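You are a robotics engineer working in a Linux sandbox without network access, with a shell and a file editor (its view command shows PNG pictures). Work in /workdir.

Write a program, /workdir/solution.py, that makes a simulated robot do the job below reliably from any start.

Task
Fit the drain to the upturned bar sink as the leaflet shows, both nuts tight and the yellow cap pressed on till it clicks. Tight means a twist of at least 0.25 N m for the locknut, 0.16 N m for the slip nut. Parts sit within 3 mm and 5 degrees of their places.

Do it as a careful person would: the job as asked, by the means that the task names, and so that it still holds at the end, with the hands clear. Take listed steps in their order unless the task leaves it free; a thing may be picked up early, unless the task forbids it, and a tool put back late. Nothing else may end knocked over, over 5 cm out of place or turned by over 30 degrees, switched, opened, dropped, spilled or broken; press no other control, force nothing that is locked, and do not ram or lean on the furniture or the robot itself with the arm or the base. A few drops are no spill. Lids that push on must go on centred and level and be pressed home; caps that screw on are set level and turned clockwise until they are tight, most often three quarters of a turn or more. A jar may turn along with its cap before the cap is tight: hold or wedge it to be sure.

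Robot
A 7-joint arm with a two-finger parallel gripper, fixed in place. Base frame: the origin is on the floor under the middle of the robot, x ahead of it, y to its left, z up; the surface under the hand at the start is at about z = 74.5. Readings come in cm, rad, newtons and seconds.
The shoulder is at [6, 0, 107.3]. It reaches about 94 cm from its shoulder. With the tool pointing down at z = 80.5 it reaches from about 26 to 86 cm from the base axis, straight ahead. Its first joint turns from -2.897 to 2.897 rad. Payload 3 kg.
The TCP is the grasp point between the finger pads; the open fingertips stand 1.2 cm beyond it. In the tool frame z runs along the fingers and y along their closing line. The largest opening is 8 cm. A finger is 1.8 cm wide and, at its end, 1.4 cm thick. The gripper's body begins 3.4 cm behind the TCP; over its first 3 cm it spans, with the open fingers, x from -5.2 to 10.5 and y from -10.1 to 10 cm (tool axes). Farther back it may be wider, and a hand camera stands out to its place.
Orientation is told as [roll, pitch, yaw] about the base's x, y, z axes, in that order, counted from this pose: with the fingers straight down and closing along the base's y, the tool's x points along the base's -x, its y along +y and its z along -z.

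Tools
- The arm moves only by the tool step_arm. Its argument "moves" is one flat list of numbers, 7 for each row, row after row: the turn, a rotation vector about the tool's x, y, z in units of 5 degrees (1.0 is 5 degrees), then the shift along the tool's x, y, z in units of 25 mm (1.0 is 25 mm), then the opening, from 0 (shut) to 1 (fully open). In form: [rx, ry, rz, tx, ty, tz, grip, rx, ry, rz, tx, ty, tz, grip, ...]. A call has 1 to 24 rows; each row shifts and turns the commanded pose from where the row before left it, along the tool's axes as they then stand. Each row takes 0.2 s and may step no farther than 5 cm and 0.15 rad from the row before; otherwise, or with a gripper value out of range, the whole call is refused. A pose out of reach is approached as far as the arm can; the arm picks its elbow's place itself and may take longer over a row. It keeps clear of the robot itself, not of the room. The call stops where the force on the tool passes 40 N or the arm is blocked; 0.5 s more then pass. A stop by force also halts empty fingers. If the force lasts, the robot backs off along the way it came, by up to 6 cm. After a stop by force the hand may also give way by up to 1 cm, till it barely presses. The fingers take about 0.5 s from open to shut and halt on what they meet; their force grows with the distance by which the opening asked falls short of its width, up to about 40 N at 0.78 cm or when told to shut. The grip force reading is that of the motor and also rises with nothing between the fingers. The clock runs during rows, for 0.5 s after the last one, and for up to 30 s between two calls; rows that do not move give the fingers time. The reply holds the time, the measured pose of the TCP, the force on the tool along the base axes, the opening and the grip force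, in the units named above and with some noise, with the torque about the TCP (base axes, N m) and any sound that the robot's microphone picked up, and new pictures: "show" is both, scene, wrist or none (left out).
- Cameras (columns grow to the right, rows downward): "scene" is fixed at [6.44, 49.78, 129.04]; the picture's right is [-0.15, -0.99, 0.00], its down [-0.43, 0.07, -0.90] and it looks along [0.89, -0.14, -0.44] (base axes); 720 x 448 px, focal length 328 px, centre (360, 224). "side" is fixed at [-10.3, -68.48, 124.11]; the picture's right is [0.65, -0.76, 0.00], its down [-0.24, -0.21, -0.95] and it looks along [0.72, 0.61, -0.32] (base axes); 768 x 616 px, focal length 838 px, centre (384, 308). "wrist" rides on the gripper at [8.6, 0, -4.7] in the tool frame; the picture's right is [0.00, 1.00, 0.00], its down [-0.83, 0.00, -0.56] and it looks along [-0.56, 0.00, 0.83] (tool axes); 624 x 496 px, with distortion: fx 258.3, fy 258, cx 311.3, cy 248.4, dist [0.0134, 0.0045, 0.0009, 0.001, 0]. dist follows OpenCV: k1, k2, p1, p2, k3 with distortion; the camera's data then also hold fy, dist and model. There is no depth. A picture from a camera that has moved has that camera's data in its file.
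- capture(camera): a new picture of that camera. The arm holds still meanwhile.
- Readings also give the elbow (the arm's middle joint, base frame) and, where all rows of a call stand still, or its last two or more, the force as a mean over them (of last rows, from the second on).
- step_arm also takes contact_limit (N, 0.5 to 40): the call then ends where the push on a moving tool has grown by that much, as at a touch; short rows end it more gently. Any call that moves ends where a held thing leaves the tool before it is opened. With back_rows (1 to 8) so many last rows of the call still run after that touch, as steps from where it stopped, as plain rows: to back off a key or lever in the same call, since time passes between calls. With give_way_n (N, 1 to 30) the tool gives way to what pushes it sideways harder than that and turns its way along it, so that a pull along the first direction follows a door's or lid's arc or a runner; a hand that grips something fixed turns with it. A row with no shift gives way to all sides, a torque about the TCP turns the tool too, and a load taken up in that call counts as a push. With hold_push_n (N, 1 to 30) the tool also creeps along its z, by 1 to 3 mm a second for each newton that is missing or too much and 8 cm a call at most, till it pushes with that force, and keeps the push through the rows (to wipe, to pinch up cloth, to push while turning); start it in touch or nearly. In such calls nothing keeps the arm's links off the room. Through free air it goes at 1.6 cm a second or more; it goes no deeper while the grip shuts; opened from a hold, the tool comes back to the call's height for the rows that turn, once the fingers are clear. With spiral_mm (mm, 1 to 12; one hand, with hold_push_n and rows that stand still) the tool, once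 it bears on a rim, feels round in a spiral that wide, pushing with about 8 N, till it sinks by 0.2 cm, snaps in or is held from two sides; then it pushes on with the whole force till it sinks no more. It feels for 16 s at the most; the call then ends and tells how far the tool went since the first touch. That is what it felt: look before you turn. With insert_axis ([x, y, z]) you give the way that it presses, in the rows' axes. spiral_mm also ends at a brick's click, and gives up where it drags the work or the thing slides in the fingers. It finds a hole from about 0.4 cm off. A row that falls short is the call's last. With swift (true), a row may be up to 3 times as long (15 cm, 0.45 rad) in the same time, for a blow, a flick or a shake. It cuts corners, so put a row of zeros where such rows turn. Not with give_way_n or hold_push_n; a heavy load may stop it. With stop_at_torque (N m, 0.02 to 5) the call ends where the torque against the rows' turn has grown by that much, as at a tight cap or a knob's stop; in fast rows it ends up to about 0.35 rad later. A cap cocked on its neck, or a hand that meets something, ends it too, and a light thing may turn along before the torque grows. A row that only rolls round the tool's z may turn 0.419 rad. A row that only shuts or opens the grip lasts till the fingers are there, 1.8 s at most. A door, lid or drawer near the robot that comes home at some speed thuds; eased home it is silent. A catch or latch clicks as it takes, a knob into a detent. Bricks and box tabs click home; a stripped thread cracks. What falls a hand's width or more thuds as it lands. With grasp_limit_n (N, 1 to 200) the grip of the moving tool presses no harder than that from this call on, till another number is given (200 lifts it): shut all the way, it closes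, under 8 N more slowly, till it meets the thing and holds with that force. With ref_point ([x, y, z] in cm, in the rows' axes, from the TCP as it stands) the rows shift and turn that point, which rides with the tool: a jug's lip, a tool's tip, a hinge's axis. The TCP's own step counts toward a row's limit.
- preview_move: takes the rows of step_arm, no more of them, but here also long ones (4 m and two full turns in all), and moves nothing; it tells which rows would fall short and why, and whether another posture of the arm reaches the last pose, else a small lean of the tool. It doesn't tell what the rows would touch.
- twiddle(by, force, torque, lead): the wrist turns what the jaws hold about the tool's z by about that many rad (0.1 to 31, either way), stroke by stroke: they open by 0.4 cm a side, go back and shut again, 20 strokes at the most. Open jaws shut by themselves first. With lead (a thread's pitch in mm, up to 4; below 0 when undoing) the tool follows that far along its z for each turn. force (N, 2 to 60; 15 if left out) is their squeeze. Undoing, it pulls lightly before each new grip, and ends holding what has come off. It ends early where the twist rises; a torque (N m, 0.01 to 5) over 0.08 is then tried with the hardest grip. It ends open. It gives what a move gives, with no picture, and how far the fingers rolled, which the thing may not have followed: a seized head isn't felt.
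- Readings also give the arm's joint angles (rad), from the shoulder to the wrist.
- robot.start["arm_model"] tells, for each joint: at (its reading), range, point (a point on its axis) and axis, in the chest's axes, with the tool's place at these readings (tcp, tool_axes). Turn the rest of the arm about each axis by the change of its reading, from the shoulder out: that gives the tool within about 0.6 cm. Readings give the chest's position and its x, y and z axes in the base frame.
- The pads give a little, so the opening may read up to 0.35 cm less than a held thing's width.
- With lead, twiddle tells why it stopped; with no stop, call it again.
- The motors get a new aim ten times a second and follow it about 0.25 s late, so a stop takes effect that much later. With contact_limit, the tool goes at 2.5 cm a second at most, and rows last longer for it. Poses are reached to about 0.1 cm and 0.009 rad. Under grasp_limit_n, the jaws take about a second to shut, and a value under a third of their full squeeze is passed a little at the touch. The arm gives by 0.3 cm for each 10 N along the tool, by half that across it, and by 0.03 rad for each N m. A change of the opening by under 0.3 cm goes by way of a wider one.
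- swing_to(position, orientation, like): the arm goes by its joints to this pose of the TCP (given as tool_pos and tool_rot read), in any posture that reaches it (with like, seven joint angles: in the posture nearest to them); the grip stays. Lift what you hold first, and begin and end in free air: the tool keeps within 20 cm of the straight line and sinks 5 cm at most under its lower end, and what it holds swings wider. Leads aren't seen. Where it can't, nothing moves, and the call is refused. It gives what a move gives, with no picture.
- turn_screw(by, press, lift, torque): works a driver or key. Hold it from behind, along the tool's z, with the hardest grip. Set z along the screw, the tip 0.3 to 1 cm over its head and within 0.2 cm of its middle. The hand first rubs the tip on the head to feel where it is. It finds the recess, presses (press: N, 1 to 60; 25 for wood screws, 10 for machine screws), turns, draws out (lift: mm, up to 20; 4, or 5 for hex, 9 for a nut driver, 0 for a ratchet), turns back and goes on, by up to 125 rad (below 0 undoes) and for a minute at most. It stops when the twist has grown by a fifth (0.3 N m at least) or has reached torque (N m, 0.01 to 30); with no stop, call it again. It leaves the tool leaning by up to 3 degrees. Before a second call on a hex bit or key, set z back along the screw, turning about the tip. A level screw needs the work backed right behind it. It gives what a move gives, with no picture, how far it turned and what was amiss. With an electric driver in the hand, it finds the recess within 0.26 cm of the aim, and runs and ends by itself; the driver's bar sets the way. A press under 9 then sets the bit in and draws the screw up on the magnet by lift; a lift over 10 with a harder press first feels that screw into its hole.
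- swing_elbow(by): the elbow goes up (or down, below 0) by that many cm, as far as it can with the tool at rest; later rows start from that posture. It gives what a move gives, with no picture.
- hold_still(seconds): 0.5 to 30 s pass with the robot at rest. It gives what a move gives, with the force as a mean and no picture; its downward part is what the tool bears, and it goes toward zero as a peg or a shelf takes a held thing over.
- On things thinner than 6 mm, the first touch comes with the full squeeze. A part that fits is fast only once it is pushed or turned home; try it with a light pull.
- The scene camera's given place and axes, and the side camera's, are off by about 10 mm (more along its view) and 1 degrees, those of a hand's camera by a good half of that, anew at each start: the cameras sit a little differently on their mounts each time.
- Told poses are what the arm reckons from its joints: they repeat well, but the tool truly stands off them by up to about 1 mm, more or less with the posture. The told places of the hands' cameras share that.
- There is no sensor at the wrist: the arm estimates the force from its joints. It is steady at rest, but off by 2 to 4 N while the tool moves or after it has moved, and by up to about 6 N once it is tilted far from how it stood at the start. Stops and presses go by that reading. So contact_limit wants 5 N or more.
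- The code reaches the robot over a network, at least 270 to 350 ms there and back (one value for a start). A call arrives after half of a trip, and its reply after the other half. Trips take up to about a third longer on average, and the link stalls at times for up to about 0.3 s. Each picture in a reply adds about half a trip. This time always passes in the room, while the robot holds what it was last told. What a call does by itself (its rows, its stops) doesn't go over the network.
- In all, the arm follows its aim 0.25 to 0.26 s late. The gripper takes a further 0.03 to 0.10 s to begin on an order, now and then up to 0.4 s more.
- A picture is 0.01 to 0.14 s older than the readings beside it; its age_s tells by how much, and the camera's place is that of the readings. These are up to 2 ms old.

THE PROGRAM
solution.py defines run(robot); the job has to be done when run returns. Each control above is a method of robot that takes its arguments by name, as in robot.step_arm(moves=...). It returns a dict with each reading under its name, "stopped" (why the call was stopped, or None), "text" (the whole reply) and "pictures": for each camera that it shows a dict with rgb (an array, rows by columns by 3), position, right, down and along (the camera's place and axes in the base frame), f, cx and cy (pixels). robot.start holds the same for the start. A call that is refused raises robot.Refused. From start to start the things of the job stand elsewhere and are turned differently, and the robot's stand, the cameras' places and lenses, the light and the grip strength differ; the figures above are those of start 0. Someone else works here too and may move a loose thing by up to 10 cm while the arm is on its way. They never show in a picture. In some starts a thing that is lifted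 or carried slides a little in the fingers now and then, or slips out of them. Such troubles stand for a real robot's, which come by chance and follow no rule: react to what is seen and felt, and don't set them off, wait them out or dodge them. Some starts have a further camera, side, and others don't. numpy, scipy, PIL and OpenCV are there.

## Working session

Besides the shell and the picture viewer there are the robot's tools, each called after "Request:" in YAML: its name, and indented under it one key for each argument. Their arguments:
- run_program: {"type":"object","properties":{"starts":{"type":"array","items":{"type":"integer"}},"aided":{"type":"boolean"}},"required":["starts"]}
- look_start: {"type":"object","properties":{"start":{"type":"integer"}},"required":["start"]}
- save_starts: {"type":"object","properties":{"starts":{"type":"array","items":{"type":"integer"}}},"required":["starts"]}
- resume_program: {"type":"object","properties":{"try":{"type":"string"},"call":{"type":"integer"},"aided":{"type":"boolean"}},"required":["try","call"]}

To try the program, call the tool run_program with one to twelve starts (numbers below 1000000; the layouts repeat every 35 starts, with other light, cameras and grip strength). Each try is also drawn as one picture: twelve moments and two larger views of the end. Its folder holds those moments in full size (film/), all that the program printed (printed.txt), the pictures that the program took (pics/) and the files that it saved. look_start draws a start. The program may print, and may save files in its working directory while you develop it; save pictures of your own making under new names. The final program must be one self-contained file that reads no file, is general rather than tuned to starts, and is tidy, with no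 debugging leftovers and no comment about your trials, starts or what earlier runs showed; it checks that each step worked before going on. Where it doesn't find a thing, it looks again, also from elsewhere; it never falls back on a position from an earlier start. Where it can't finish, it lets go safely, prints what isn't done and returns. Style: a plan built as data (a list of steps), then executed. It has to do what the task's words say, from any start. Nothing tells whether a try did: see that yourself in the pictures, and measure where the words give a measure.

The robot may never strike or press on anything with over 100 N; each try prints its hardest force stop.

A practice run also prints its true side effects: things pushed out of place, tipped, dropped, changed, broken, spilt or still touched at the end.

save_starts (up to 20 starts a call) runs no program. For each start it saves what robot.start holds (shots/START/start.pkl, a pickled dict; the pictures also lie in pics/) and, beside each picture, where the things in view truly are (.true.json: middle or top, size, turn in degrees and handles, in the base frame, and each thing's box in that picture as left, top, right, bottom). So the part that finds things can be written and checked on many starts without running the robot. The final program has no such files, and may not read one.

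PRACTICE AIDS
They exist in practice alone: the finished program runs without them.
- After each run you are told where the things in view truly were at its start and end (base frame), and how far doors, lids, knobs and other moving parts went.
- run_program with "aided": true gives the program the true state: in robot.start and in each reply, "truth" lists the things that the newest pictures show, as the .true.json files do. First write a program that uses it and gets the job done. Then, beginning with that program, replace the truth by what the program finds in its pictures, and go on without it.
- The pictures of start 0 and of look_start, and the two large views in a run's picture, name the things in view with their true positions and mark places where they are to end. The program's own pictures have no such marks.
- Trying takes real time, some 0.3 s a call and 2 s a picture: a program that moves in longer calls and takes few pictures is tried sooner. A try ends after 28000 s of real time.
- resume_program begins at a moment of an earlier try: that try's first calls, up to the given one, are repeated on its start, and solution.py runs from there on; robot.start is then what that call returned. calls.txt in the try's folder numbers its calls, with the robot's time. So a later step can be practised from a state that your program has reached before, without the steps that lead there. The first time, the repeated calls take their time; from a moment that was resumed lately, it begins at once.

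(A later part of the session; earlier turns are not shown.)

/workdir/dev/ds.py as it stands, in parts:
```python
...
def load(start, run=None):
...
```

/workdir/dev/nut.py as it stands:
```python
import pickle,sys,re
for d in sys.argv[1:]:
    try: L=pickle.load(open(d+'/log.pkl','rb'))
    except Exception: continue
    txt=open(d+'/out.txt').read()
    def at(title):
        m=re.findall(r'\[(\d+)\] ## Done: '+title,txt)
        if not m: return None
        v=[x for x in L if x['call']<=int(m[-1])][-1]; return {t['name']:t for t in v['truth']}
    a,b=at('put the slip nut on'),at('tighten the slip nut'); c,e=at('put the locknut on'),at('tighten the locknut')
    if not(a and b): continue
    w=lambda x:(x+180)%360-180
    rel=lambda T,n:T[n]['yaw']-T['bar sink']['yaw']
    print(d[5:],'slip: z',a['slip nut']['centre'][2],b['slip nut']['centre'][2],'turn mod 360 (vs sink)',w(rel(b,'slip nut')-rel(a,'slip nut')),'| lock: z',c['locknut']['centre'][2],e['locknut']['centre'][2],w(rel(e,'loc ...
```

Request:
run_program:
  starts: [1003,826,820,819,812,811,813,831]
  aided: true

```text
start 1003: the program ran to its end; ended at 1045 s after 487 calls; force stops 0; side effects: none; picture: runs/061_start1003/film.png
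truly, at the start (base frame, cm): rubber gasket middle [59.5, 12.0, 76.6], turned -90.0 degrees; friction ring middle [69.0, 12.0, 76.6], turned -90.0 degrees; flanged washer middle [50.3, -42.0, 75.1], turned -83.0 degrees; tailpiece middle [73.4, -37.5, 79.9], turned -110.0 degrees; locknut middle [71.5, 20.6, 76.2], turned -23.0 degrees; slip nut middle [49.5, -12.0, 75.4], turned 165.0 degrees; test cap middle [78.4, -25.3, 76.5], turned -80.0 degrees; bar sink middle [67.0, -7.0, 82.9], turned -90.0 degrees
truly, at the end (base frame, cm): rubber gasket middle [67.1, -7.0, 86.6], turned -91.0 degrees; friction ring middle [67.1, -7.1, 86.9], turned -93.0 degrees; flanged washer middle [67.0, -7.0, 90.5], turned -81.0 degrees; tailpiece middle [67.1, -7.0, 94.4], turned -110.0 degrees; locknut middle [67.0, -7.0, 87.5], turned -27.0 degrees; slip nut middle [67.0, -7.0, 89.9], turned 166.0 degrees; test cap middle [67.1, -7.0, 98.2], turned -109.0 degrees; bar sink middle [67.0, -7.0, 82.9], turned -93.0 degrees; sink jig board middle [67.0, -7.0, 75.7], turned -90.0 degrees

start 826: the program ran to its end; ended at 1021 s after 437 calls; force stops 0; side effects: none; picture: runs/061_start826/film.png
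truly, at the start (base frame, cm): rubber gasket middle [54.5, 12.0, 76.6], turned -90.0 degrees; friction ring middle [64.0, 12.0, 76.6], turned -90.0 degrees; flanged washer middle [57.2, -27.3, 76.3], turned -70.0 degrees; tailpiece middle [46.2, -31.4, 78.7], turned -109.0 degrees; locknut middle [56.9, 32.7, 75.0], turned -135.0 degrees; slip nut middle [64.6, -26.5, 76.6], turned -167.0 degrees; test cap middle [43.8, -17.7, 75.3], turned 70.0 degrees; bar sink middle [62.0, -7.0, 82.9], turned -90.0 degrees; sink jig board middle [62.0, -7.0, 75.7], turned -90.0 degrees
truly, at the end (base frame, cm): rubber gasket middle [62.1, -6.9, 86.6], turned -92.0 degrees; friction ring middle [62.1, -7.1, 86.9], turned -93.0 degrees; flanged washer middle [62.0, -7.0, 90.5], turned -40.0 degrees; tailpiece middle [61.9, -7.0, 94.4], turned -110.0 degrees; locknut middle [62.0, -7.0, 87.5], turned -147.0 degrees; slip nut middle [62.0, -7.0, 89.9], turned -167.0 degrees; test cap middle [61.9, -7.0, 98.3], turned 70.0 degrees; bar sink middle [62.0, -7.0, 82.9], turned -93.0 degrees; sink jig board middle [62.0, -7.0, 75.7], turned -90.0 degrees

start 820: the program ran to its end; ended at 1275 s after 571 calls; force stops 0; side effects: none; picture: runs/061_start820/film.png
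truly, at the start (base frame, cm): rubber gasket middle [59.5, 12.0, 76.6], turned -90.0 degrees; friction ring middle [69.0, 12.0, 76.6], turned -90.0 degrees; flanged washer middle [66.5, -23.5, 76.3], turned 1.0 degrees; tailpiece middle [49.1, -26.7, 78.7], turned 45.0 degrees; locknut middle [70.8, 21.0, 76.2], turned 167.0 degrees; slip nut middle [75.4, -28.9, 76.6], turned -12.0 degrees; test cap middle [70.5, -40.3, 75.3], turned 33.0 degrees; bar sink middle [67.0, -7.0, 82.9], turned -90.0 degrees; sink jig board middle [67.0, -7.0, 75.7], turned -90.0 degrees
truly, at the end (base frame, cm): rubber gasket middle [67.1, -7.0, 86.6], turned -64.0 degrees; friction ring middle [67.0, -7.0, 86.9], turned -87.0 degrees; flanged washer middle [67.1, -7.1, 90.5], turned 1.0 degrees; tailpiece middle [67.1, -7.1, 94.4], turned 45.0 degrees; locknut middle [67.0, -7.1, 87.5], turned 155.0 degrees; slip nut middle [67.0, -7.1, 89.9], turned 2.0 degrees; test cap middle [67.1, -7.1, 98.2], turned 34.0 degrees; bar sink middle [67.0, -7.1, 82.9], turned -93.0 degrees; sink jig board middle [67.0, -7.1, 75.7], turned -90.0 degrees
Setback (put the rubber gasket on): the part slipped out of the fingers
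Setback (put the flanged washer on): the fingers missed the flanged washer

start 819: the program ran to its end; ended at 1062 s after 468 calls; force stops 0; side effects: none; picture: runs/061_start819/film.png
truly, at the start (base frame, cm): rubber gasket middle [59.5, 12.0, 76.6], turned -90.0 degrees; friction ring middle [69.0, 12.0, 76.6], turned -90.0 degrees; flanged washer middle [44.4, -18.6, 75.1], turned 63.0 degrees; tailpiece middle [80.3, -27.6, 79.9], turned 92.0 degrees; locknut middle [58.4, 26.4, 75.7], turned 160.0 degrees; slip nut middle [61.8, -38.5, 76.4], turned -79.0 degrees; test cap middle [74.6, -39.7, 76.0], turned 165.0 degrees; bar sink middle [67.0, -7.0, 82.9], turned -90.0 degrees; sink jig board middle [67.0, -7.0, 75.7], turned -90.0 degrees
truly, at the end (base frame, cm): rubber gasket middle [66.9, -7.2, 86.6], turned -94.0 degrees; friction ring middle [66.8, -7.1, 86.9], turned -95.0 degrees; flanged washer middle [66.8, -7.0, 90.5], turned 61.0 degrees; tailpiece middle [66.8, -7.1, 94.4], turned 91.0 degrees; locknut middle [66.8, -7.1, 87.5], turned 153.0 degrees; slip nut middle [66.8, -7.1, 89.9], turned -79.0 degrees; test cap middle [66.8, -7.1, 98.2], turned -167.0 degrees; bar sink middle [66.8, -7.1, 82.9], turned -93.0 degrees; sink jig board middle [66.8, -7.1, 75.7], turned -90.0 degrees
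truly, parts that move: blue mailer left front ear turns from 90 (shut) to 0 (open) degrees: -0 at the start, -0 to -0 on the way, -0 at the end; blue mailer right front ear turns from 90 (shut) to 0 (open) degrees: -0 at the start, -0 to -0 on the way, -0 at the end

start 812: the program ran to its end; ended at 1452 s after 642 calls; force stops 0; side effects: none; picture: runs/061_start812/film.png
truly, at the start (base frame, cm): rubber gasket middle [37.1, 61.2, 76.6], turned -45.0 degrees; friction ring middle [43.8, 67.9, 76.6], turned -45.0 degrees; flanged washer middle [84.1, 26.8, 75.1], turned 85.0 degrees; tailpiece middle [51.3, 35.3, 78.7], turned -60.0 degrees; locknut middle [28.6, 67.7, 76.2], turned -167.0 degrees; slip nut middle [65.6, 21.9, 76.1], turned -112.0 degrees; test cap middle [70.3, 26.9, 76.5], turned 31.0 degrees
truly, at the end (base frame, cm): rubber gasket middle [55.9, 53.0, 86.6], turned -52.0 degrees; friction ring middle [56.0, 52.9, 86.9], turned -48.0 degrees; flanged washer middle [55.9, 53.0, 90.5], turned 31.0 degrees; tailpiece middle [55.9, 53.0, 94.4], turned -4.0 degrees; locknut middle [55.8, 53.0, 87.5], turned -174.0 degrees; slip nut middle [55.8, 53.0, 89.9], turned -116.0 degrees; test cap middle [55.9, 53.0, 98.2], turned 31.0 degrees; bar sink middle [55.8, 53.0, 82.9], turned -48.0 degrees
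truly, parts that move: blue mailer right front ear turns from 90 (shut) to 0 (open) degrees: -0 at the start, -0 to -0 on the way, -0 at the end; blue mailer front wall turns from 90 (shut) to 0 (open) degrees: 0 at the start, 0 to 0 on the way, 0 at the end
Setback (stand the tailpiece on): the part slipped out of the fingers

start 811: the program ran to its end; ended at 1303 s after 591 calls; force stops 0; side effects: none; picture: runs/061_start811/film.png
truly, at the start (base frame, cm): rubber gasket middle [37.1, 61.2, 76.6], turned -45.0 degrees; friction ring middle [43.8, 67.9, 76.6], turned -45.0 degrees; flanged washer middle [56.9, 32.1, 76.0], turned -114.0 degrees; tailpiece middle [62.3, 28.6, 79.9], turned 148.0 degrees; locknut middle [26.8, 44.1, 75.0], turned -113.0 degrees; slip nut middle [86.8, 37.0, 76.0], turned 38.0 degrees; test cap middle [78.6, 27.2, 75.3], turned 122.0 degrees
truly, at the end (base frame, cm): rubber gasket middle [55.9, 52.9, 86.6], turned -50.0 degrees; friction ring middle [56.0, 53.0, 86.9], turned -48.0 degrees; flanged washer middle [56.0, 53.1, 90.5], turned -97.0 degrees; tailpiece middle [56.0, 53.1, 94.4], turned 130.0 degrees; locknut middle [56.0, 53.0, 87.5], turned -133.0 degrees; slip nut middle [56.0, 53.0, 89.9], turned 103.0 degrees; test cap middle [56.0, 53.1, 98.2], turned 122.0 degrees; bar sink middle [56.0, 53.0, 82.9], turned -48.0 degrees
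Setback (put the flanged washer on): the part slipped out of the fingers
Setback (stand the tailpiece on): the part slipped out of the fingers

start 813: the program ran to its end; ended at 1300 s after 536 calls; force stops 0; side effects: none; picture: runs/061_start813/film.png
truly, at the start (base frame, cm): rubber gasket middle [37.1, 61.2, 76.6], turned -45.0 degrees; friction ring middle [43.8, 67.9, 76.6], turned -45.0 degrees; flanged washer middle [76.9, 32.7, 76.3], turned 63.0 degrees; tailpiece middle [85.0, 41.3, 79.9], turned -172.0 degrees; locknut middle [32.8, 72.7, 76.2], turned 145.0 degrees; slip nut middle [76.9, 50.8, 76.6], turned 38.0 degrees; test cap middle [65.3, 40.3, 76.5], turned 145.0 degrees
truly, at the end (base frame, cm): rubber gasket middle [56.0, 53.0, 86.6], turned -51.0 degrees; flanged washer middle [56.0, 53.0, 90.5], turned 62.0 degrees; tailpiece middle [56.0, 53.0, 94.4], turned -128.0 degrees; locknut middle [55.9, 53.0, 87.5], turned 141.0 degrees; slip nut middle [55.9, 53.0, 89.9], turned 34.0 degrees; test cap middle [56.0, 53.1, 98.3], turned 146.0 degrees; bar sink middle [55.9, 53.0, 82.9], turned -48.0 degrees

start 831: the program ran to its end; ended at 927 s after 407 calls; force stops 0; side effects: none; picture: runs/061_start831/film.png
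truly, at the start (base frame, cm): rubber gasket middle [59.5, 27.0, 76.6], turned -90.0 degrees; friction ring middle [69.0, 27.0, 76.6], turned -90.0 degrees; flanged washer middle [68.8, -23.6, 75.9], turned -17.0 degrees; tailpiece middle [49.0, -2.2, 78.7], turned 74.0 degrees; locknut middle [68.9, 46.0, 75.0], turned -78.0 degrees; slip nut middle [65.1, -11.2, 76.6], turned -64.0 degrees; test cap middle [51.4, -16.8, 75.3], turned 67.0 degrees
truly, at the end (base frame, cm): rubber gasket middle [66.9, 7.9, 86.6], turned -90.0 degrees; friction ring middle [67.0, 7.9, 86.9], turned -93.0 degrees; flanged washer middle [67.0, 8.0, 90.5], turned -21.0 degrees; tailpiece middle [67.0, 8.0, 94.4], turned 71.0 degrees; locknut middle [66.9, 8.0, 87.5], turned -85.0 degrees; slip nut middle [66.9, 8.0, 89.9], turned -62.0 degrees; test cap middle [66.9, 8.0, 98.3], turned 67.0 degrees; bar sink middle [66.9, 8.0, 82.9], turned -93.0 degrees; sink jig board middle [66.9, 8.0, 75.7], turned -90.0 degrees
truly, parts that move: blue mailer left front ear turns from 90 (shut) to 0 (open) degrees: -0 at the start, -0 to -0 on the way, -0 at the end; blue mailer right front ear turns from 90 (shut) to 0 (open) degrees: -0 at the start, -0 to -0 on the way, -0 at the end
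```

```bash
cd /workdir; dev/brief runs/061_start*; python3 dev/nut.py runs/061_start*; grep -i -E "swing|SWUNG|leant" runs/061_start*/out.txt | cut -c1-220; for r in runs/061_start*; do grep LINKGAP $r/out.txt | sort -k3 -n | head -1; done
```

```text
061_start1003 fin.sink:16 fin.part:13 hav.cap:27 put.rubb:54 put.fric:30 put.lock:32 tig.lock:19 put.flan:31 sta.tail:28 put.slip:33 tig.slip:150 put.cap:32 pre.clic:21 tak.clea:1 END sim 1045 s, cpu 105 s, pics 73
061_start811 fin.sink:16 fin.part:12 hav.slip:24 put.rubb:54 hav.gask:19 put.fric:32 put.lock:30 tig.lock:23 put.flan:83(tail !the_part_slipped_out_of_the_ tail/84 wash) sta.tail:76(tail !the_part_slipped_out_of_the_ ? tail/-48 tail) put.slip:28 tig.slip:139 put.cap:32 pre.clic:22 tak.clea:1 END sim 1302 s, cpu 151 s, pics 97
061_start812 fin.sink:16 fin.part:12 put.rubb:44 hav.gask:18 put.fric:33 put.lock:32 tig.lock:19 put.flan:53(wash/12 wash) sta.tail:181(tail !the_part_slipped_out_of_the_ ? tail/-84 ? tail/-36 ? ? tail/-48 tail) put.slip:32 tig.slip:158 put.cap:25 pre.clic:18 tak.clea:1 END sim 1452 s, cpu 199 s, pics 109
061_start813 fin.sink:16 fin.part:12 hav.slip:78(? tail/36 nut/36) hav.cap:24 put.rubb:47 put.fric:32 put.lock:31 tig.lock:23 put.flan:25 sta.tail:30 put.slip:32 tig.slip:140 put.cap:32 pre.clic:13 tak.clea:1 END sim 1300 s, cpu 152 s, pics 88
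061_start819 fin.sink:18 fin.part:13 hav.cap:25 put.rubb:50 hav.gask:16 put.fric:34 put.lock:28 tig.lock:23 put.flan:28 sta.tail:24 put.slip:34 tig.slip:124 put.cap:33 pre.clic:17 tak.clea:1 END sim 1062 s, cpu 121 s, pics 77
061_start820 fin.sink:16 fin.part:13 put.rubb:146(gask/0.0s gask/0.0s ? gask/0.0s !the_part_slipped_out_of_the_ gask/-12.0s gask/0.0s gask/0.0) hav.gask:20 put.fric:28 put.lock:30 tig.lock:22 put.flan:55(wash !the_fingers_missed_the_flang ? wash) sta.tail:28 put.slip:36 tig.slip:127 put.cap:29 pre.clic:20 tak.clea:1 END sim 1275 s, cpu 119 s, pics 93
061_start826 fin.sink:18 fin.part:13 put.rubb:50 hav.gask:16 put.fric:32 put.lock:28 tig.lock:21 put.flan:30 sta.tail:32 put.slip:28 tig.slip:124 put.cap:33 pre.clic:11 tak.clea:1 END sim 1021 s, cpu 106 s, pics 73
061_start831 fin.sink:18 fin.part:12 put.rubb:50 put.fric:29 put.lock:25 tig.lock:23 put.flan:32 sta.tail:32 put.slip:34 tig.slip:123 put.cap:28 tak.clea:1 END sim 927 s, cpu 121 s, pics 67
061_start1003 slip: z 90.6 89.9 turn mod 360 (vs sink) 0.0 | lock: z 88.4 87.5 -9.0 | sink -93.0 -93.0 strokes 16
061_start811 slip: z 90.6 89.9 turn mod 360 (vs sink) 0.0 | lock: z 88.4 87.5 -10.0 | sink -48.0 -48.0 strokes 19
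061_start812 slip: z 90.6 89.9 turn mod 360 (vs sink) 0.0 | lock: z 88.4 87.5 -6.0 | sink -48.0 -48.0 strokes 18
061_start813 slip: z 90.6 89.9 turn mod 360 (vs sink) 0.0 | lock: z 88.4 87.5 -6.0 | sink -48.0 -48.0 strokes 19
061_start819 slip: z 90.6 89.9 turn mod 360 (vs sink) 0.0 | lock: z 88.4 87.5 -8.0 | sink -93.0 -93.0 strokes 16
061_start820 slip: z 90.6 89.9 turn mod 360 (vs sink) -1.0 | lock: z 88.4 87.5 -7.0 | sink -93.0 -93.0 strokes 16
061_start826 slip: z 90.6 89.9 turn mod 360 (vs sink) 0.0 | lock: z 88.4 87.5 -9.0 | sink -93.0 -93.0 strokes 16
061_start831 slip: z 90.6 89.9 turn mod 360 (vs sink) 0.0 | lock: z 88.4 87.5 -7.0 | sink -92.0 -93.0 strokes 16
runs/061_start1003/out.txt:[47] swing [69.05, -26.9, 89.21] [0.0, 0.68, -0.48, 1.63, 0.38, 0.92, -2.19] -> [-0.4, 0.62, 0.0, 1.65, -0.0, 0.87, -1.97]
runs/061_start1003/out.txt:[48] SWUNG [-0.07, -0.02, -0.04] [-0.0, -0.0, 0.01, 0.0, -0.01, -0.01, 0.0] None
runs/061_start1003/out.txt:[437] swing [69.38, -26.55, 92.97] [-0.05, 0.61, -0.42, 1.62, 0.29, 0.97, 1.68] -> [-0.4, 0.57, 0.0, 1.63, 0.0, 0.94, 1.84]
runs/061_start1003/out.txt:[438] SWUNG [0.03, 0.03, 0.01] [0.03, 0.0, -0.03, -0.0, 0.02, 0.01, -0.01] None
runs/061_start811/out.txt:[412]   . swing [56.14, 52.63, 90.33] F [2.3, -1.2, 0.0] Tz -0.14 w 6.57 out of reach, approached as far as the arm can: row 1
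runs/061_start811/out.txt:[451]   . swing [56.19, 52.61, 90.44] F [3.6, -1.8, 0.5] Tz -0.06 w 6.64 out of reach, approached as far as the arm can: row 1
runs/061_start811/out.txt:[478]   . swing [56.21, 52.6, 90.41] F [2.9, -1.9, 2.6] Tz -0.18 w 6.64 out of reach, approached as far as the arm can: row 1
runs/061_start812/out.txt:[477]   . swing [56.1, 52.61, 90.4] F [-0.1, -0.5, 0.5] Tz 0.76 w 6.56 out of reach, approached as far as the arm can: row 1
runs/061_start812/out.txt:[500]   . swing [56.19, 52.56, 90.38] F [0.0, -0.7, 1.0] Tz 0.73 w 6.61 out of reach, approached as far as the arm can: row 1
runs/061_start812/out.txt:[506]   . swing [56.15, 52.63, 90.37] F [-0.8, -0.1, -0.3] Tz 0.66 w 6.61 out of reach, approached as far as the arm can: row 1
runs/061_start812/out.txt:[558]   . swing [56.17, 52.6, 90.43] F [-0.9, -0.8, 0.4] Tz 0.59 w 6.56 out of reach, approached as far as the arm can: row 1
runs/061_start812/out.txt:[573]   . swing [56.15, 52.62, 90.44] F [-0.4, -1.3, -0.2] Tz 0.58 w 6.56 out of reach, approached as far as the arm can: row 1
runs/061_start813/out.txt:[58] swing [78.32, 43.43, 96.78] [1.02, 0.98, -0.63, 1.22, -0.4, 0.6, -1.78] -> [0.63, 0.89, -0.0, 1.16, -1.04, 0.79, -1.55]
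runs/061_start813/out.txt:[59] SWUNG [-0.0, 0.01, 0.0] [0.01, 0.0, -0.01, -0.0, 0.0, -0.0, -0.0] None
runs/061_start813/out.txt:[366]   . swing [56.3, 52.66, 90.4] F [-3.0, -3.2, -2.3] Tz -0.24 w 6.55 out of reach, approached as far as the arm can: row 1
runs/061_start813/out.txt:[380]   . swing [56.22, 52.63, 90.37] F [-2.6, -1.5, -2.3] Tz -0.16 w 6.55 out of reach, approached as far as the arm can: row 1
runs/061_start813/out.txt:[386]   . swing [56.28, 52.63, 90.42] F [-2.3, -1.1, -3.3] Tz -0.01 w 6.57 out of reach, approached as far as the arm can: row 1
runs/061_start813/out.txt:[408]   . swing [56.22, 52.54, 90.4] F [-2.5, -1.7, -2.6] Tz -0.03 w 6.55 out of reach, approached as far as the arm can: row 1
runs/061_start813/out.txt:[414]   . swing [56.26, 52.63, 90.41] F [-1.0, -1.0, -3.1] Tz 0.0 w 6.59 out of reach, approached as far as the arm can: row 1
runs/061_start813/out.txt:[449]   . swing [56.15, 52.68, 90.4] F [-3.8, -0.7, -3.4] Tz -0.16 w 6.55 out of reach, approached as far as the arm can: row 1
runs/061_start819/out.txt:[423] swing [66.67, -29.01, 90.17] [0.09, 0.68, -0.64, 1.69, 0.49, 0.94, 1.61] -> [-0.45, 0.57, 0.0, 1.71, -0.0, 0.86, 1.91]
runs/061_start819/out.txt:[424] SWUNG [0.04, -0.01, -0.0] [-0.0, 0.0, 0.0, -0.0, 0.0, 0.0, -0.01] None
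runs/061_start820/out.txt:[364] swing [75.46, -28.89, 90.29] [-0.18, 0.86, -0.32, 1.24, 0.28, 1.09, 1.58] -> [-0.39, 0.83, 0.0, 1.26, 0.0, 1.06, 1.7]
runs/061_start820/out.txt:[365] SWUNG [0.02, -0.01, 0.06] [0.01, 0.01, -0.02, -0.01, 0.02, 0.01, -0.01] None
runs/061_start831/out.txt:[226] swing [65.08, -11.21, 90.3] [0.44, 0.47, -0.66, 2.01, 0.4, 0.78, -1.49] -> [-0.19, 0.37, -0.0, 2.03, 0.0, 0.74, -1.24]
runs/061_start831/out.txt:[227] SWUNG [-0.03, -0.06, 0.04] [-0.01, -0.0, 0.01, -0.0, -0.01, -0.0, 0.01] None
[40]   LINKGAP 6.6 [0.4, 1.45, 0.06, 0.7, 0.0, 0.38, -2.84]
[191]   LINKGAP 7.1 [0.39, 0.85, 0.22, 1.62, -0.58, 0.71, -1.37]
[42]   LINKGAP 6.7 [0.58, 1.38, 0.07, 0.77, 0.37, 0.45, -2.96]
[250]   LINKGAP 6.8 [-0.41, 0.73, -0.01, 1.82, 0.02, 0.59, -2.53]
```

```bash
cd /workdir; W=170 dev/sec 061_start812 "put the flanged washer" "stand the tailpiece" | grep -v -E "^\[[0-9]+\]   \. step_.*w [0-9.]+$" | cut -c1-190 | head -90
```

```text
[227] ## Done: put the flanged washer on
[231] inspect tailpiece q 0.69 [51.23, 35.22, 78.75] tilt 0.0 ERR [-0.07, -0.08, 0.05] truetilt 0
[231] take tailpiece [51.23, 35.22, 81.3] slant 0 shallow False open 5.3 tooltilt 0
[239] recheck q 0.90 [51.22, 35.23, 81.31]
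[244]   . [53.88, 42.92, 100.86] F [-2.4, 0.4, -4.4] w 0.0 heard: thud row 9: the held thing left the tool; 
[244] ## Setback (stand the tailpiece on): the part slipped out of the fingers
```

```bash
cd /workdir; awk -F'[][]' '$2>=244 && $2<=410' runs/061_start812/out.txt | grep -v -E "^\[[0-9]+\]   \. step_.*w [0-9.]+$" | cut -c1-210 | head -90
```

```text
[244]   . step_ [53.88, 42.92, 100.86] F [-2.4, 0.4, -4.4] Tz -0.01 w 0.0 heard: thud stopped in row 9: the held thing left the tool; the commanded pose is now the measured one
[244] ## Setback (stand the tailpiece on): the part slipped out of the fingers
[248] inspect tailpiece q 0.34 NONE [54.08, 41.54, 90.47] tilt 170.7 ERR [8.98, 3.54, 14.27] truetilt 92
[252] cands tailpiece | 0.63/72 [45.3, 38.38, 76.4] tilt 90.3 ERR [0.2, 0.38, 0.2] truetilt 92 | 0.63/47 [42.3, 55.37, 85.13] tilt 85.3 ERR [-2.8, 17.37, 8.93] truetilt 92
[256] inspect tailpiece q 0.68 [45.31, 37.93, 75.77] tilt 94.2 ERR [0.21, -0.07, -0.43] truetilt 92
[256] take tailpiece [42.65, 38.75, 76.8] slant -84 shallow False open 4.3 tooltilt 18
[263] recheck q 0.62 [42.66, 38.77, 76.95]
[269] hold q 0.64 [6.8, -0.03, 2.11] [-0.99, 0.0, -0.14] [41.09, 41.17, 83.09] tilt 34.1 ERR [-0.11, -0.03, -0.31] truetilt 34
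[271] let go tailpiece foot [41.68, 38.87, 75.36]
[282] inspect tailpiece q 0.44 NONE [40.21, 43.0, 76.25] tilt 62.5 ERR [-0.19, 0.0, 0.05] truetilt 92
[286] cands tailpiece | 0.57/58 [40.45, 43.04, 76.58] tilt 92.0 ERR [0.05, 0.04, 0.38] truetilt 92 | 0.66/56 [53.93, 47.38, 88.73] tilt 91.8 ERR [13.53, 4.38, 12.53] truetilt 92
[290] inspect tailpiece q 0.71 [40.37, 43.06, 76.19] tilt 91.4 ERR [-0.03, 0.06, -0.01] truetilt 92
[290] slide tailpiece [43.45, 42.88, 77.37] [0.31, 0.0, -0.95] pull [-11.05, -3.17, 0.0]
[305] inspect tailpiece q 0.61 [31.11, 39.1, 75.97] tilt 87.4 ERR [-0.09, -0.1, -0.23] truetilt 92
[305] take tailpiece [32.85, 36.07, 76.82] slant -36 shallow False open 4.3 tooltilt 52
[312] recheck q 0.61 [32.89, 36.11, 76.84]
[319] hold q 0.47 [-0.65, -0.1, 8.06] [0.0, -0.0, -1.0] [38.32, 43.5, 83.57] tilt 36.2 ERR [-0.08, -0.2, 0.17] truetilt 146
[321] let go tailpiece foot [37.88, 46.08, 75.54]
[327] inspect tailpiece q 0.40 NONE [38.6, 43.62, 78.78] tilt 144.7 ERR [-0.3, 1.72, 2.58] truetilt 92
[331] cands tailpiece | 0.75/118 [38.87, 41.84, 76.1] tilt 93.9 ERR [-0.03, -0.06, -0.1] truetilt 92 | 0.66/101 [38.8, 56.77, 77.0] tilt 98.2 ERR [-0.1, 14.87, 0.8] truetilt 92
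[335] inspect tailpiece q 0.80 [38.89, 41.85, 76.13] tilt 92.6 ERR [-0.01, -0.05, -0.07] truetilt 92
[335] slide tailpiece [42.05, 43.01, 77.07] [0.13, 0.16, -0.98] pull [-11.18, -2.71, 0.0]
[348] inspect tailpiece q 0.23 NONE [29.59, 39.66, 76.43] tilt 96.1 ERR [-1.11, 2.26, 0.23] truetilt 92
[352] cands tailpiece | 0.53/44 [30.64, 37.22, 76.19] tilt 88.9 ERR [-0.06, -0.18, -0.01] truetilt 92 | 0.48/29 [18.8, 32.06, 76.22] tilt 83.4 ERR [-11.9, -5.34, 0.02] truetilt 92
[356] inspect tailpiece q 0.74 [30.66, 37.32, 76.05] tilt 92.6 ERR [-0.04, -0.08, -0.15] truetilt 92
[356] take tailpiece [28.24, 38.56, 76.11] slant -48 shallow False open 5.3 tooltilt 45
[364] recheck q 0.67 [28.23, 38.58, 76.15]
[370] hold q 0.78 [5.08, -0.06, 4.76] [-0.74, -0.0, -0.68] [34.69, 45.77, 82.68] tilt 0.5 ERR [-0.01, -0.03, -0.02] truetilt 1
[372] let go tailpiece foot [34.73, 45.84, 74.5]
[380] inspect tailpiece q 0.81 [34.72, 45.75, 78.75] tilt 0.0 ERR [0.02, -0.05, 0.05] truetilt 0
[380] take tailpiece [34.72, 45.75, 81.3] slant 0 shallow False open 5.3 tooltilt 0
[388] recheck q 0.67 [34.7, 45.75, 81.3]
[394] hold q 0.59 [0.05, -0.06, 6.79] [-0.01, 0.01, -1.0] [55.7, 52.95, 98.24] tilt 0.7 ERR [-0.1, -0.05, -0.06] truetilt 0
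[394] sink q 0.85 [55.83, 52.98, 86.02] [55.9, 53.0]
[394] aim q 0.68 [55.85, 52.94, 91.06]
[400] let go tailpiece foot [55.84, 52.98, 90.14]
[406] sink q 0.87 [55.83, 52.96, 86.05] [55.9, 53.0]
[408] sink q 0.98 [55.84, 53.0, 86.05] [55.9, 53.0]
[408] inspect tailpiece q 0.72 [55.78, 52.84, 94.37] tilt 1.0 ERR [-0.02, -0.06, -0.03] truetilt 0
[408] ## Done: stand the tailpiece on
```

```bash
cd /workdir; dev/build final; cp solution.py /tmp/final_v2.py; awk 'length>120' solution.py | wc -l
```

```text
1966 solution.py
0
```

Request:
run_program:
  starts: [1009,1010,1011,1012,1013,1014,1015,1016,1017]

```text
start 1009: the program ran to its end; ended at 1022 s after 451 calls; force stops 0; side effects: none; picture: runs/062_start1009/film.png
truly, at the start (base frame, cm): rubber gasket middle [54.5, 7.0, 76.6], turned -90.0 degrees; friction ring middle [64.0, 7.0, 76.6], turned -90.0 degrees; flanged washer middle [75.4, -38.6, 76.3], turned -85.0 degrees; tailpiece middle [74.1, -27.7, 79.9], turned 158.0 degrees; locknut middle [65.8, 19.6, 76.0], turned -12.0 degrees; slip nut middle [48.6, -38.8, 76.6], turned -52.0 degrees; test cap middle [47.1, -31.0, 76.0], turned 5.0 degrees; bar sink middle [62.0, -12.0, 82.9], turned -90.0 degrees
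truly, at the end (base frame, cm): rubber gasket middle [62.0, -12.1, 86.6], turned -92.0 degrees; friction ring middle [62.0, -12.2, 86.9], turned -92.0 degrees; flanged washer middle [61.9, -12.1, 90.5], turned -69.0 degrees; tailpiece middle [61.9, -12.1, 94.4], turned 158.0 degrees; locknut middle [61.9, -12.1, 87.5], turned -41.0 degrees; slip nut middle [61.9, -12.1, 89.9], turned -22.0 degrees; test cap middle [61.9, -12.1, 98.2], turned 19.0 degrees; bar sink middle [61.9, -12.1, 82.9], turned -93.0 degrees; sink jig board middle [61.9, -12.1, 75.7], turned -90.0 degrees
Done: find the sink
Done: find the parts
Done: have the slip nut within reach
Done: have the cap within reach
Done: put the rubber gasket on
Done: have the gasket lie flat
Done: put the friction ring on
Done: have the friction ring lie flat
Done: put the locknut on
Done: tighten the locknut
Done: put the flanged washer on
Done: stand the tailpiece on
Done: put the slip nut on
Done: tighten the slip nut
Done: put the cap on
Done: press the cap till it clicks
Done: take the hand clear

start 1010: the program ran to its end; ended at 1147 s after 565 calls; force stops 0; side effects: none; picture: runs/062_start1010/film.png
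truly, at the start (base frame, cm): rubber gasket middle [44.2, 54.1, 76.6], turned -45.0 degrees; friction ring middle [50.9, 60.8, 76.6], turned -45.0 degrees; flanged washer middle [80.4, 18.9, 76.0], turned -137.0 degrees; tailpiece middle [86.4, 41.3, 79.9], turned 101.0 degrees; locknut middle [33.6, 55.9, 76.2], turned 74.0 degrees; slip nut middle [80.5, 33.7, 76.6], turned -113.0 degrees; test cap middle [56.6, 29.1, 75.3], turned -22.0 degrees
truly, at the end (base frame, cm): rubber gasket middle [63.1, 45.9, 86.6], turned -47.0 degrees; friction ring middle [63.0, 45.9, 86.9], turned -46.0 degrees; flanged washer middle [63.0, 46.0, 90.5], turned -136.0 degrees; tailpiece middle [63.0, 46.0, 94.4], turned 131.0 degrees; locknut middle [63.0, 45.9, 87.5], turned 64.0 degrees; slip nut middle [63.0, 45.9, 89.9], turned -113.0 degrees; test cap middle [63.0, 46.0, 98.2], turned -22.0 degrees; bar sink middle [63.0, 45.9, 82.9], turned -48.0 degrees
Done: find the sink
Done: find the parts
Done: have the slip nut within reach
Done: have the cap within reach
Done: put the rubber gasket on
Done: have the gasket lie flat
Done: put the friction ring on
Done: have the friction ring lie flat
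Done: put the locknut on
Done: tighten the locknut
Done: put the flanged washer on
Done: stand the tailpiece on
Done: put the slip nut on
Done: tighten the slip nut
Done: put the cap on
Done: press the cap till it clicks
Done: take the hand clear

start 1011: the program ran to its end; ended at 1083 s after 477 calls; force stops 0; side effects: none; picture: runs/062_start1011/film.png
truly, at the start (base frame, cm): rubber gasket middle [54.5, 27.0, 76.6], turned -90.0 degrees; friction ring middle [64.0, 27.0, 76.6], turned -90.0 degrees; flanged washer middle [40.6, 7.7, 75.1], turned 154.0 degrees; tailpiece middle [40.9, -8.9, 76.2], turned 93.0 degrees; locknut middle [56.1, 38.4, 76.2], turned 37.0 degrees; slip nut middle [49.3, -18.3, 76.6], turned -144.0 degrees; test cap middle [73.7, -14.0, 76.5], turned 28.0 degrees
truly, at the end (base frame, cm): rubber gasket middle [62.0, 8.1, 86.6], turned -92.0 degrees; friction ring middle [62.1, 8.1, 86.9], turned -93.0 degrees; flanged washer middle [62.1, 8.1, 90.5], turned 153.0 degrees; tailpiece middle [62.1, 8.1, 94.4], turned -23.0 degrees; locknut middle [62.0, 8.0, 87.5], turned 18.0 degrees; slip nut middle [62.0, 8.0, 89.9], turned -112.0 degrees; test cap middle [62.0, 8.1, 98.3], turned 58.0 degrees; bar sink middle [62.0, 8.0, 82.9], turned -93.0 degrees; sink jig board middle [62.0, 8.0, 75.7], turned -90.0 degrees
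truly, parts that move: blue mailer left front ear turns from 90 (shut) to 0 (open) degrees: -0 at the start, -0 to -0 on the way, -0 at the end; blue mailer front wall turns from 90 (shut) to 0 (open) degrees: 0 at the start, 0 to 0 on the way, 0 at the end; blue mailer right front ear turns from 90 (shut) to 0 (open) degrees: -0 at the start, -0 to -0 on the way, -0 at the end
Done: find the sink
Done: find the parts
Done: have the slip nut within reach
Done: have the cap within reach
Done: put the rubber gasket on
Done: have the gasket lie flat
Done: put the friction ring on
Done: have the friction ring lie flat
Done: put the locknut on
Done: tighten the locknut
Done: put the flanged washer on
Done: stand the tailpiece on
Done: put the slip nut on
Done: tighten the slip nut
Done: put the cap on
Done: press the cap till it clicks
Done: take the hand clear

start 1012: the program ran to its end; ended at 1002 s after 453 calls; force stops 0; side effects: none; picture: runs/062_start1012/film.png
truly, at the start (base frame, cm): rubber gasket middle [54.5, 22.0, 76.6], turned -90.0 degrees; friction ring middle [64.0, 22.0, 76.6], turned -90.0 degrees; flanged washer middle [50.0, -26.6, 76.3], turned -85.0 degrees; tailpiece middle [45.4, -7.5, 78.7], turned 94.0 degrees; locknut middle [63.2, 33.8, 76.2], turned 97.0 degrees; slip nut middle [44.3, 4.9, 75.4], turned 83.0 degrees; test cap middle [44.6, -14.2, 75.3], turned 118.0 degrees
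truly, at the end (base frame, cm): rubber gasket middle [61.9, 2.9, 86.6], turned -95.0 degrees; friction ring middle [61.9, 3.0, 86.9], turned -94.0 degrees; flanged washer middle [61.9, 3.0, 90.5], turned -88.0 degrees; tailpiece middle [61.9, 3.0, 94.4], turned 93.0 degrees; locknut middle [61.9, 3.0, 87.5], turned 81.0 degrees; slip nut middle [61.9, 3.0, 89.9], turned 84.0 degrees; test cap middle [61.9, 3.0, 98.2], turned 118.0 degrees; bar sink middle [61.9, 3.0, 82.9], turned -93.0 degrees; sink jig board middle [61.9, 3.0, 75.7], turned -90.0 degrees
Done: find the sink
Done: find the parts
Done: have the slip nut within reach
Done: have the cap within reach
Done: put the rubber gasket on
Done: have the gasket lie flat
Done: put the friction ring on
Done: have the friction ring lie flat
Done: put the locknut on
Done: tighten the locknut
Done: put the flanged washer on
Done: stand the tailpiece on
Done: put the slip nut on
Done: tighten the slip nut
Done: put the cap on
Done: press the cap till it clicks
Done: take the hand clear

start 1013: the program ran to its end; ended at 1026 s after 479 calls; force stops 0; side effects: none; picture: runs/062_start1013/film.png
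truly, at the start (base frame, cm): rubber gasket middle [30.1, 61.2, 76.6], turned -45.0 degrees; friction ring middle [36.8, 67.9, 76.6], turned -45.0 degrees; flanged washer middle [64.3, 36.7, 76.3], turned -33.0 degrees; tailpiece middle [72.1, 46.3, 79.9], turned 102.0 degrees; locknut middle [26.4, 73.9, 76.2], turned -130.0 degrees; slip nut middle [72.8, 30.7, 76.1], turned 86.0 degrees; test cap middle [69.6, 23.2, 75.3], turned -57.0 degrees; bar sink middle [48.8, 53.0, 82.9], turned -45.0 degrees
truly, at the end (base frame, cm): rubber gasket middle [48.7, 52.9, 86.6], turned -48.0 degrees; friction ring middle [48.9, 53.0, 86.9], turned -48.0 degrees; flanged washer middle [48.8, 52.9, 90.5], turned -33.0 degrees; tailpiece middle [48.9, 53.0, 94.4], turned 102.0 degrees; locknut middle [48.8, 52.9, 87.5], turned -146.0 degrees; slip nut middle [48.8, 52.9, 89.9], turned 88.0 degrees; test cap middle [48.9, 53.0, 98.2], turned -57.0 degrees; bar sink middle [48.8, 52.9, 82.9], turned -48.0 degrees
Done: find the sink
Done: find the parts
Done: have the slip nut within reach
Done: have the cap within reach
Done: put the rubber gasket on
Done: have the gasket lie flat
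Done: put the friction ring on
Done: have the friction ring lie flat
Done: put the locknut on
Done: tighten the locknut
Done: put the flanged washer on
Done: stand the tailpiece on
Done: put the slip nut on
Done: tighten the slip nut
Done: put the cap on
Done: press the cap till it clicks
Done: take the hand clear

start 1014: the program ran to its end; ended at 974 s after 420 calls; force stops 0; side effects: none; picture: runs/062_start1014/film.png
truly, at the start (base frame, cm): rubber gasket middle [54.5, 22.0, 76.6], turned -90.0 degrees; friction ring middle [64.0, 22.0, 76.6], turned -90.0 degrees; flanged washer middle [49.1, -14.3, 76.3], turned -172.0 degrees; tailpiece middle [73.6, -15.1, 79.9], turned -36.0 degrees; locknut middle [62.3, 32.7, 76.2], turned -91.0 degrees; slip nut middle [64.2, -16.3, 76.6], turned -98.0 degrees; test cap middle [73.3, -26.8, 76.5], turned 80.0 degrees; bar sink middle [62.0, 3.0, 82.9], turned -90.0 degrees; sink jig board middle [62.0, 3.0, 75.7], turned -90.0 degrees
truly, at the end (base frame, cm): rubber gasket middle [61.9, 3.1, 86.6], turned -93.0 degrees; friction ring middle [61.9, 3.1, 86.9], turned -92.0 degrees; flanged washer middle [62.1, 3.0, 90.5], turned -172.0 degrees; tailpiece middle [62.1, 3.0, 94.4], turned -37.0 degrees; locknut middle [62.0, 3.0, 87.5], turned -100.0 degrees; slip nut middle [62.0, 3.0, 89.9], turned -105.0 degrees; test cap middle [62.1, 3.1, 98.3], turned 95.0 degrees; bar sink middle [62.0, 3.0, 82.9], turned -93.0 degrees; sink jig board middle [62.0, 3.0, 75.7], turned -90.0 degrees
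Done: find the sink
Done: find the parts
Done: have the slip nut within reach
Done: have the cap within reach
Done: put the rubber gasket on
Done: have the gasket lie flat
Done: put the friction ring on
Done: have the friction ring lie flat
Done: put the locknut on
Done: tighten the locknut
Done: put the flanged washer on
Done: stand the tailpiece on
Done: put the slip nut on
Done: tighten the slip nut
Done: put the cap on
Done: press the cap till it clicks
Done: take the hand clear

start 1015: the program ran to its end; ended at 980 s after 432 calls; force stops 0; side effects: none; picture: runs/062_start1015/film.png
truly, at the start (base frame, cm): rubber gasket middle [59.5, 12.0, 76.6], turned -90.0 degrees; friction ring middle [69.0, 12.0, 76.6], turned -90.0 degrees; flanged washer middle [67.6, -35.8, 76.3], turned 136.0 degrees; tailpiece middle [75.2, -37.3, 79.9], turned 100.0 degrees; locknut middle [46.9, 5.1, 75.0], turned -107.0 degrees; slip nut middle [50.3, -21.1, 75.4], turned -10.0 degrees; test cap middle [59.3, -37.2, 76.5], turned 70.0 degrees; bar sink middle [67.0, -7.0, 82.9], turned -90.0 degrees
truly, at the end (base frame, cm): rubber gasket middle [67.0, -7.0, 86.6], turned -91.0 degrees; friction ring middle [66.9, -7.0, 86.9], turned -99.0 degrees; flanged washer middle [67.0, -7.0, 90.5], turned 137.0 degrees; tailpiece middle [67.0, -7.0, 94.4], turned 130.0 degrees; locknut middle [66.9, -7.0, 87.5], turned -118.0 degrees; slip nut middle [66.9, -7.0, 89.9], turned -10.0 degrees; test cap middle [67.0, -7.0, 98.2], turned 67.0 degrees; bar sink middle [66.9, -7.0, 82.9], turned -93.0 degrees; sink jig board middle [66.9, -7.0, 75.7], turned -90.0 degrees
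Done: find the sink
Done: find the parts
Done: have the slip nut within reach
Done: have the cap within reach
Done: put the rubber gasket on
Done: have the gasket lie flat
Done: put the friction ring on
Done: have the friction ring lie flat
Done: put the locknut on
Done: tighten the locknut
Done: put the flanged washer on
Done: stand the tailpiece on
Done: put the slip nut on
Done: tighten the slip nut
Done: put the cap on
Done: press the cap till it clicks
Done: take the hand clear

start 1016: the program ran to its end; ended at 1114 s after 501 calls; force stops 0; side effects: none; picture: runs/062_start1016/film.png
truly, at the start (base frame, cm): rubber gasket middle [33.6, 57.6, 76.6], turned -45.0 degrees; friction ring middle [40.3, 64.3, 76.6], turned -45.0 degrees; flanged washer middle [63.6, 19.6, 76.3], turned -101.0 degrees; tailpiece middle [81.2, 25.0, 76.2], turned -139.0 degrees; locknut middle [24.9, 72.4, 75.0], turned -176.0 degrees; slip nut middle [45.1, 32.0, 75.4], turned -36.0 degrees; test cap middle [72.9, 47.2, 76.5], turned -88.0 degrees
truly, at the end (base frame, cm): rubber gasket middle [52.3, 49.3, 86.6], turned -51.0 degrees; flanged washer middle [52.3, 49.4, 90.5], turned -102.0 degrees; tailpiece middle [52.3, 49.4, 94.4], turned -102.0 degrees; locknut middle [52.3, 49.4, 87.5], turned 167.0 degrees; slip nut middle [52.3, 49.4, 89.9], turned -36.0 degrees; test cap middle [52.3, 49.4, 98.2], turned -88.0 degrees; bar sink middle [52.3, 49.4, 82.9], turned -48.0 degrees
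Done: find the sink
Done: find the parts
Done: have the slip nut within reach
Done: have the cap within reach
Done: put the rubber gasket on
Done: have the gasket lie flat
Done: put the friction ring on
Done: have the friction ring lie flat
Done: put the locknut on
Done: tighten the locknut
Done: put the flanged washer on
Done: stand the tailpiece on
Done: put the slip nut on
Done: tighten the slip nut
Done: put the cap on
Done: press the cap till it clicks
Done: take the hand clear

start 1017: the program ran to its end; ended at 1069 s after 473 calls; force stops 0; side effects: none; picture: runs/062_start1017/film.png
truly, at the start (base frame, cm): rubber gasket middle [37.1, 61.2, 76.6], turned -45.0 degrees; friction ring middle [43.8, 67.9, 76.6], turned -45.0 degrees; flanged washer middle [71.6, 42.6, 76.3], turned -10.0 degrees; tailpiece middle [75.2, 35.8, 79.9], turned -45.0 degrees; locknut middle [30.1, 51.8, 75.0], turned 38.0 degrees; slip nut middle [82.9, 31.0, 75.4], turned 138.0 degrees; test cap middle [73.2, 21.6, 75.3], turned 140.0 degrees
truly, at the end (base frame, cm): rubber gasket middle [55.7, 52.7, 86.6], turned -53.0 degrees; flanged washer middle [55.6, 52.8, 90.5], turned -11.0 degrees; tailpiece middle [55.6, 52.8, 94.4], turned -45.0 degrees; locknut middle [55.7, 52.7, 87.5], turned 35.0 degrees; slip nut middle [55.7, 52.7, 89.9], turned 146.0 degrees; test cap middle [55.6, 52.8, 98.2], turned 140.0 degrees; bar sink middle [55.7, 52.7, 82.9], turned -48.0 degrees
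Done: find the sink
Done: find the parts
Done: have the slip nut within reach
Done: have the cap within reach
Done: put the rubber gasket on
Done: have the gasket lie flat
Done: put the friction ring on
Done: have the friction ring lie flat
Done: put the locknut on
Done: tighten the locknut
Done: put the flanged washer on
Done: stand the tailpiece on
Done: put the slip nut on
Done: tighten the slip nut
Done: put the cap on
Done: press the cap till it clicks
Done: take the hand clear
```

```bash
cd /workdir; cat > dev/ends.py <<'EOF'
# montage: close wrist views of the finished drain (last views of each try)
import sys, glob, json, cv2, numpy as np, re
tiles=[]
for run in sys.argv[1:]:
    fs=sorted(glob.glob(run+'/pics/*_wrist.png'))
    row=[]
    for f in fs[::-1]:
        j=json.load(open(f[:-3]+'json'))
        if j['along'][2]<-0.97 and len(row)==0: pass
        row.append(f)
        if len(row)==1: break
    im=cv2.imread(row[0]); cv2.putText(im,run.split('start')[1],(8,30),0,1,(0,0,255),2); tiles.append(im)
while len(tiles)%3: tiles.append(tiles[0]*0)
cv2.imwrite('/tmp/m.png',np.vstack([np.hstack(tiles[i:i+3]) for i in range(0,len(tiles),3)]))
EOF
python3 dev/ends.py runs/062_start*
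```

```text
(no output)
```

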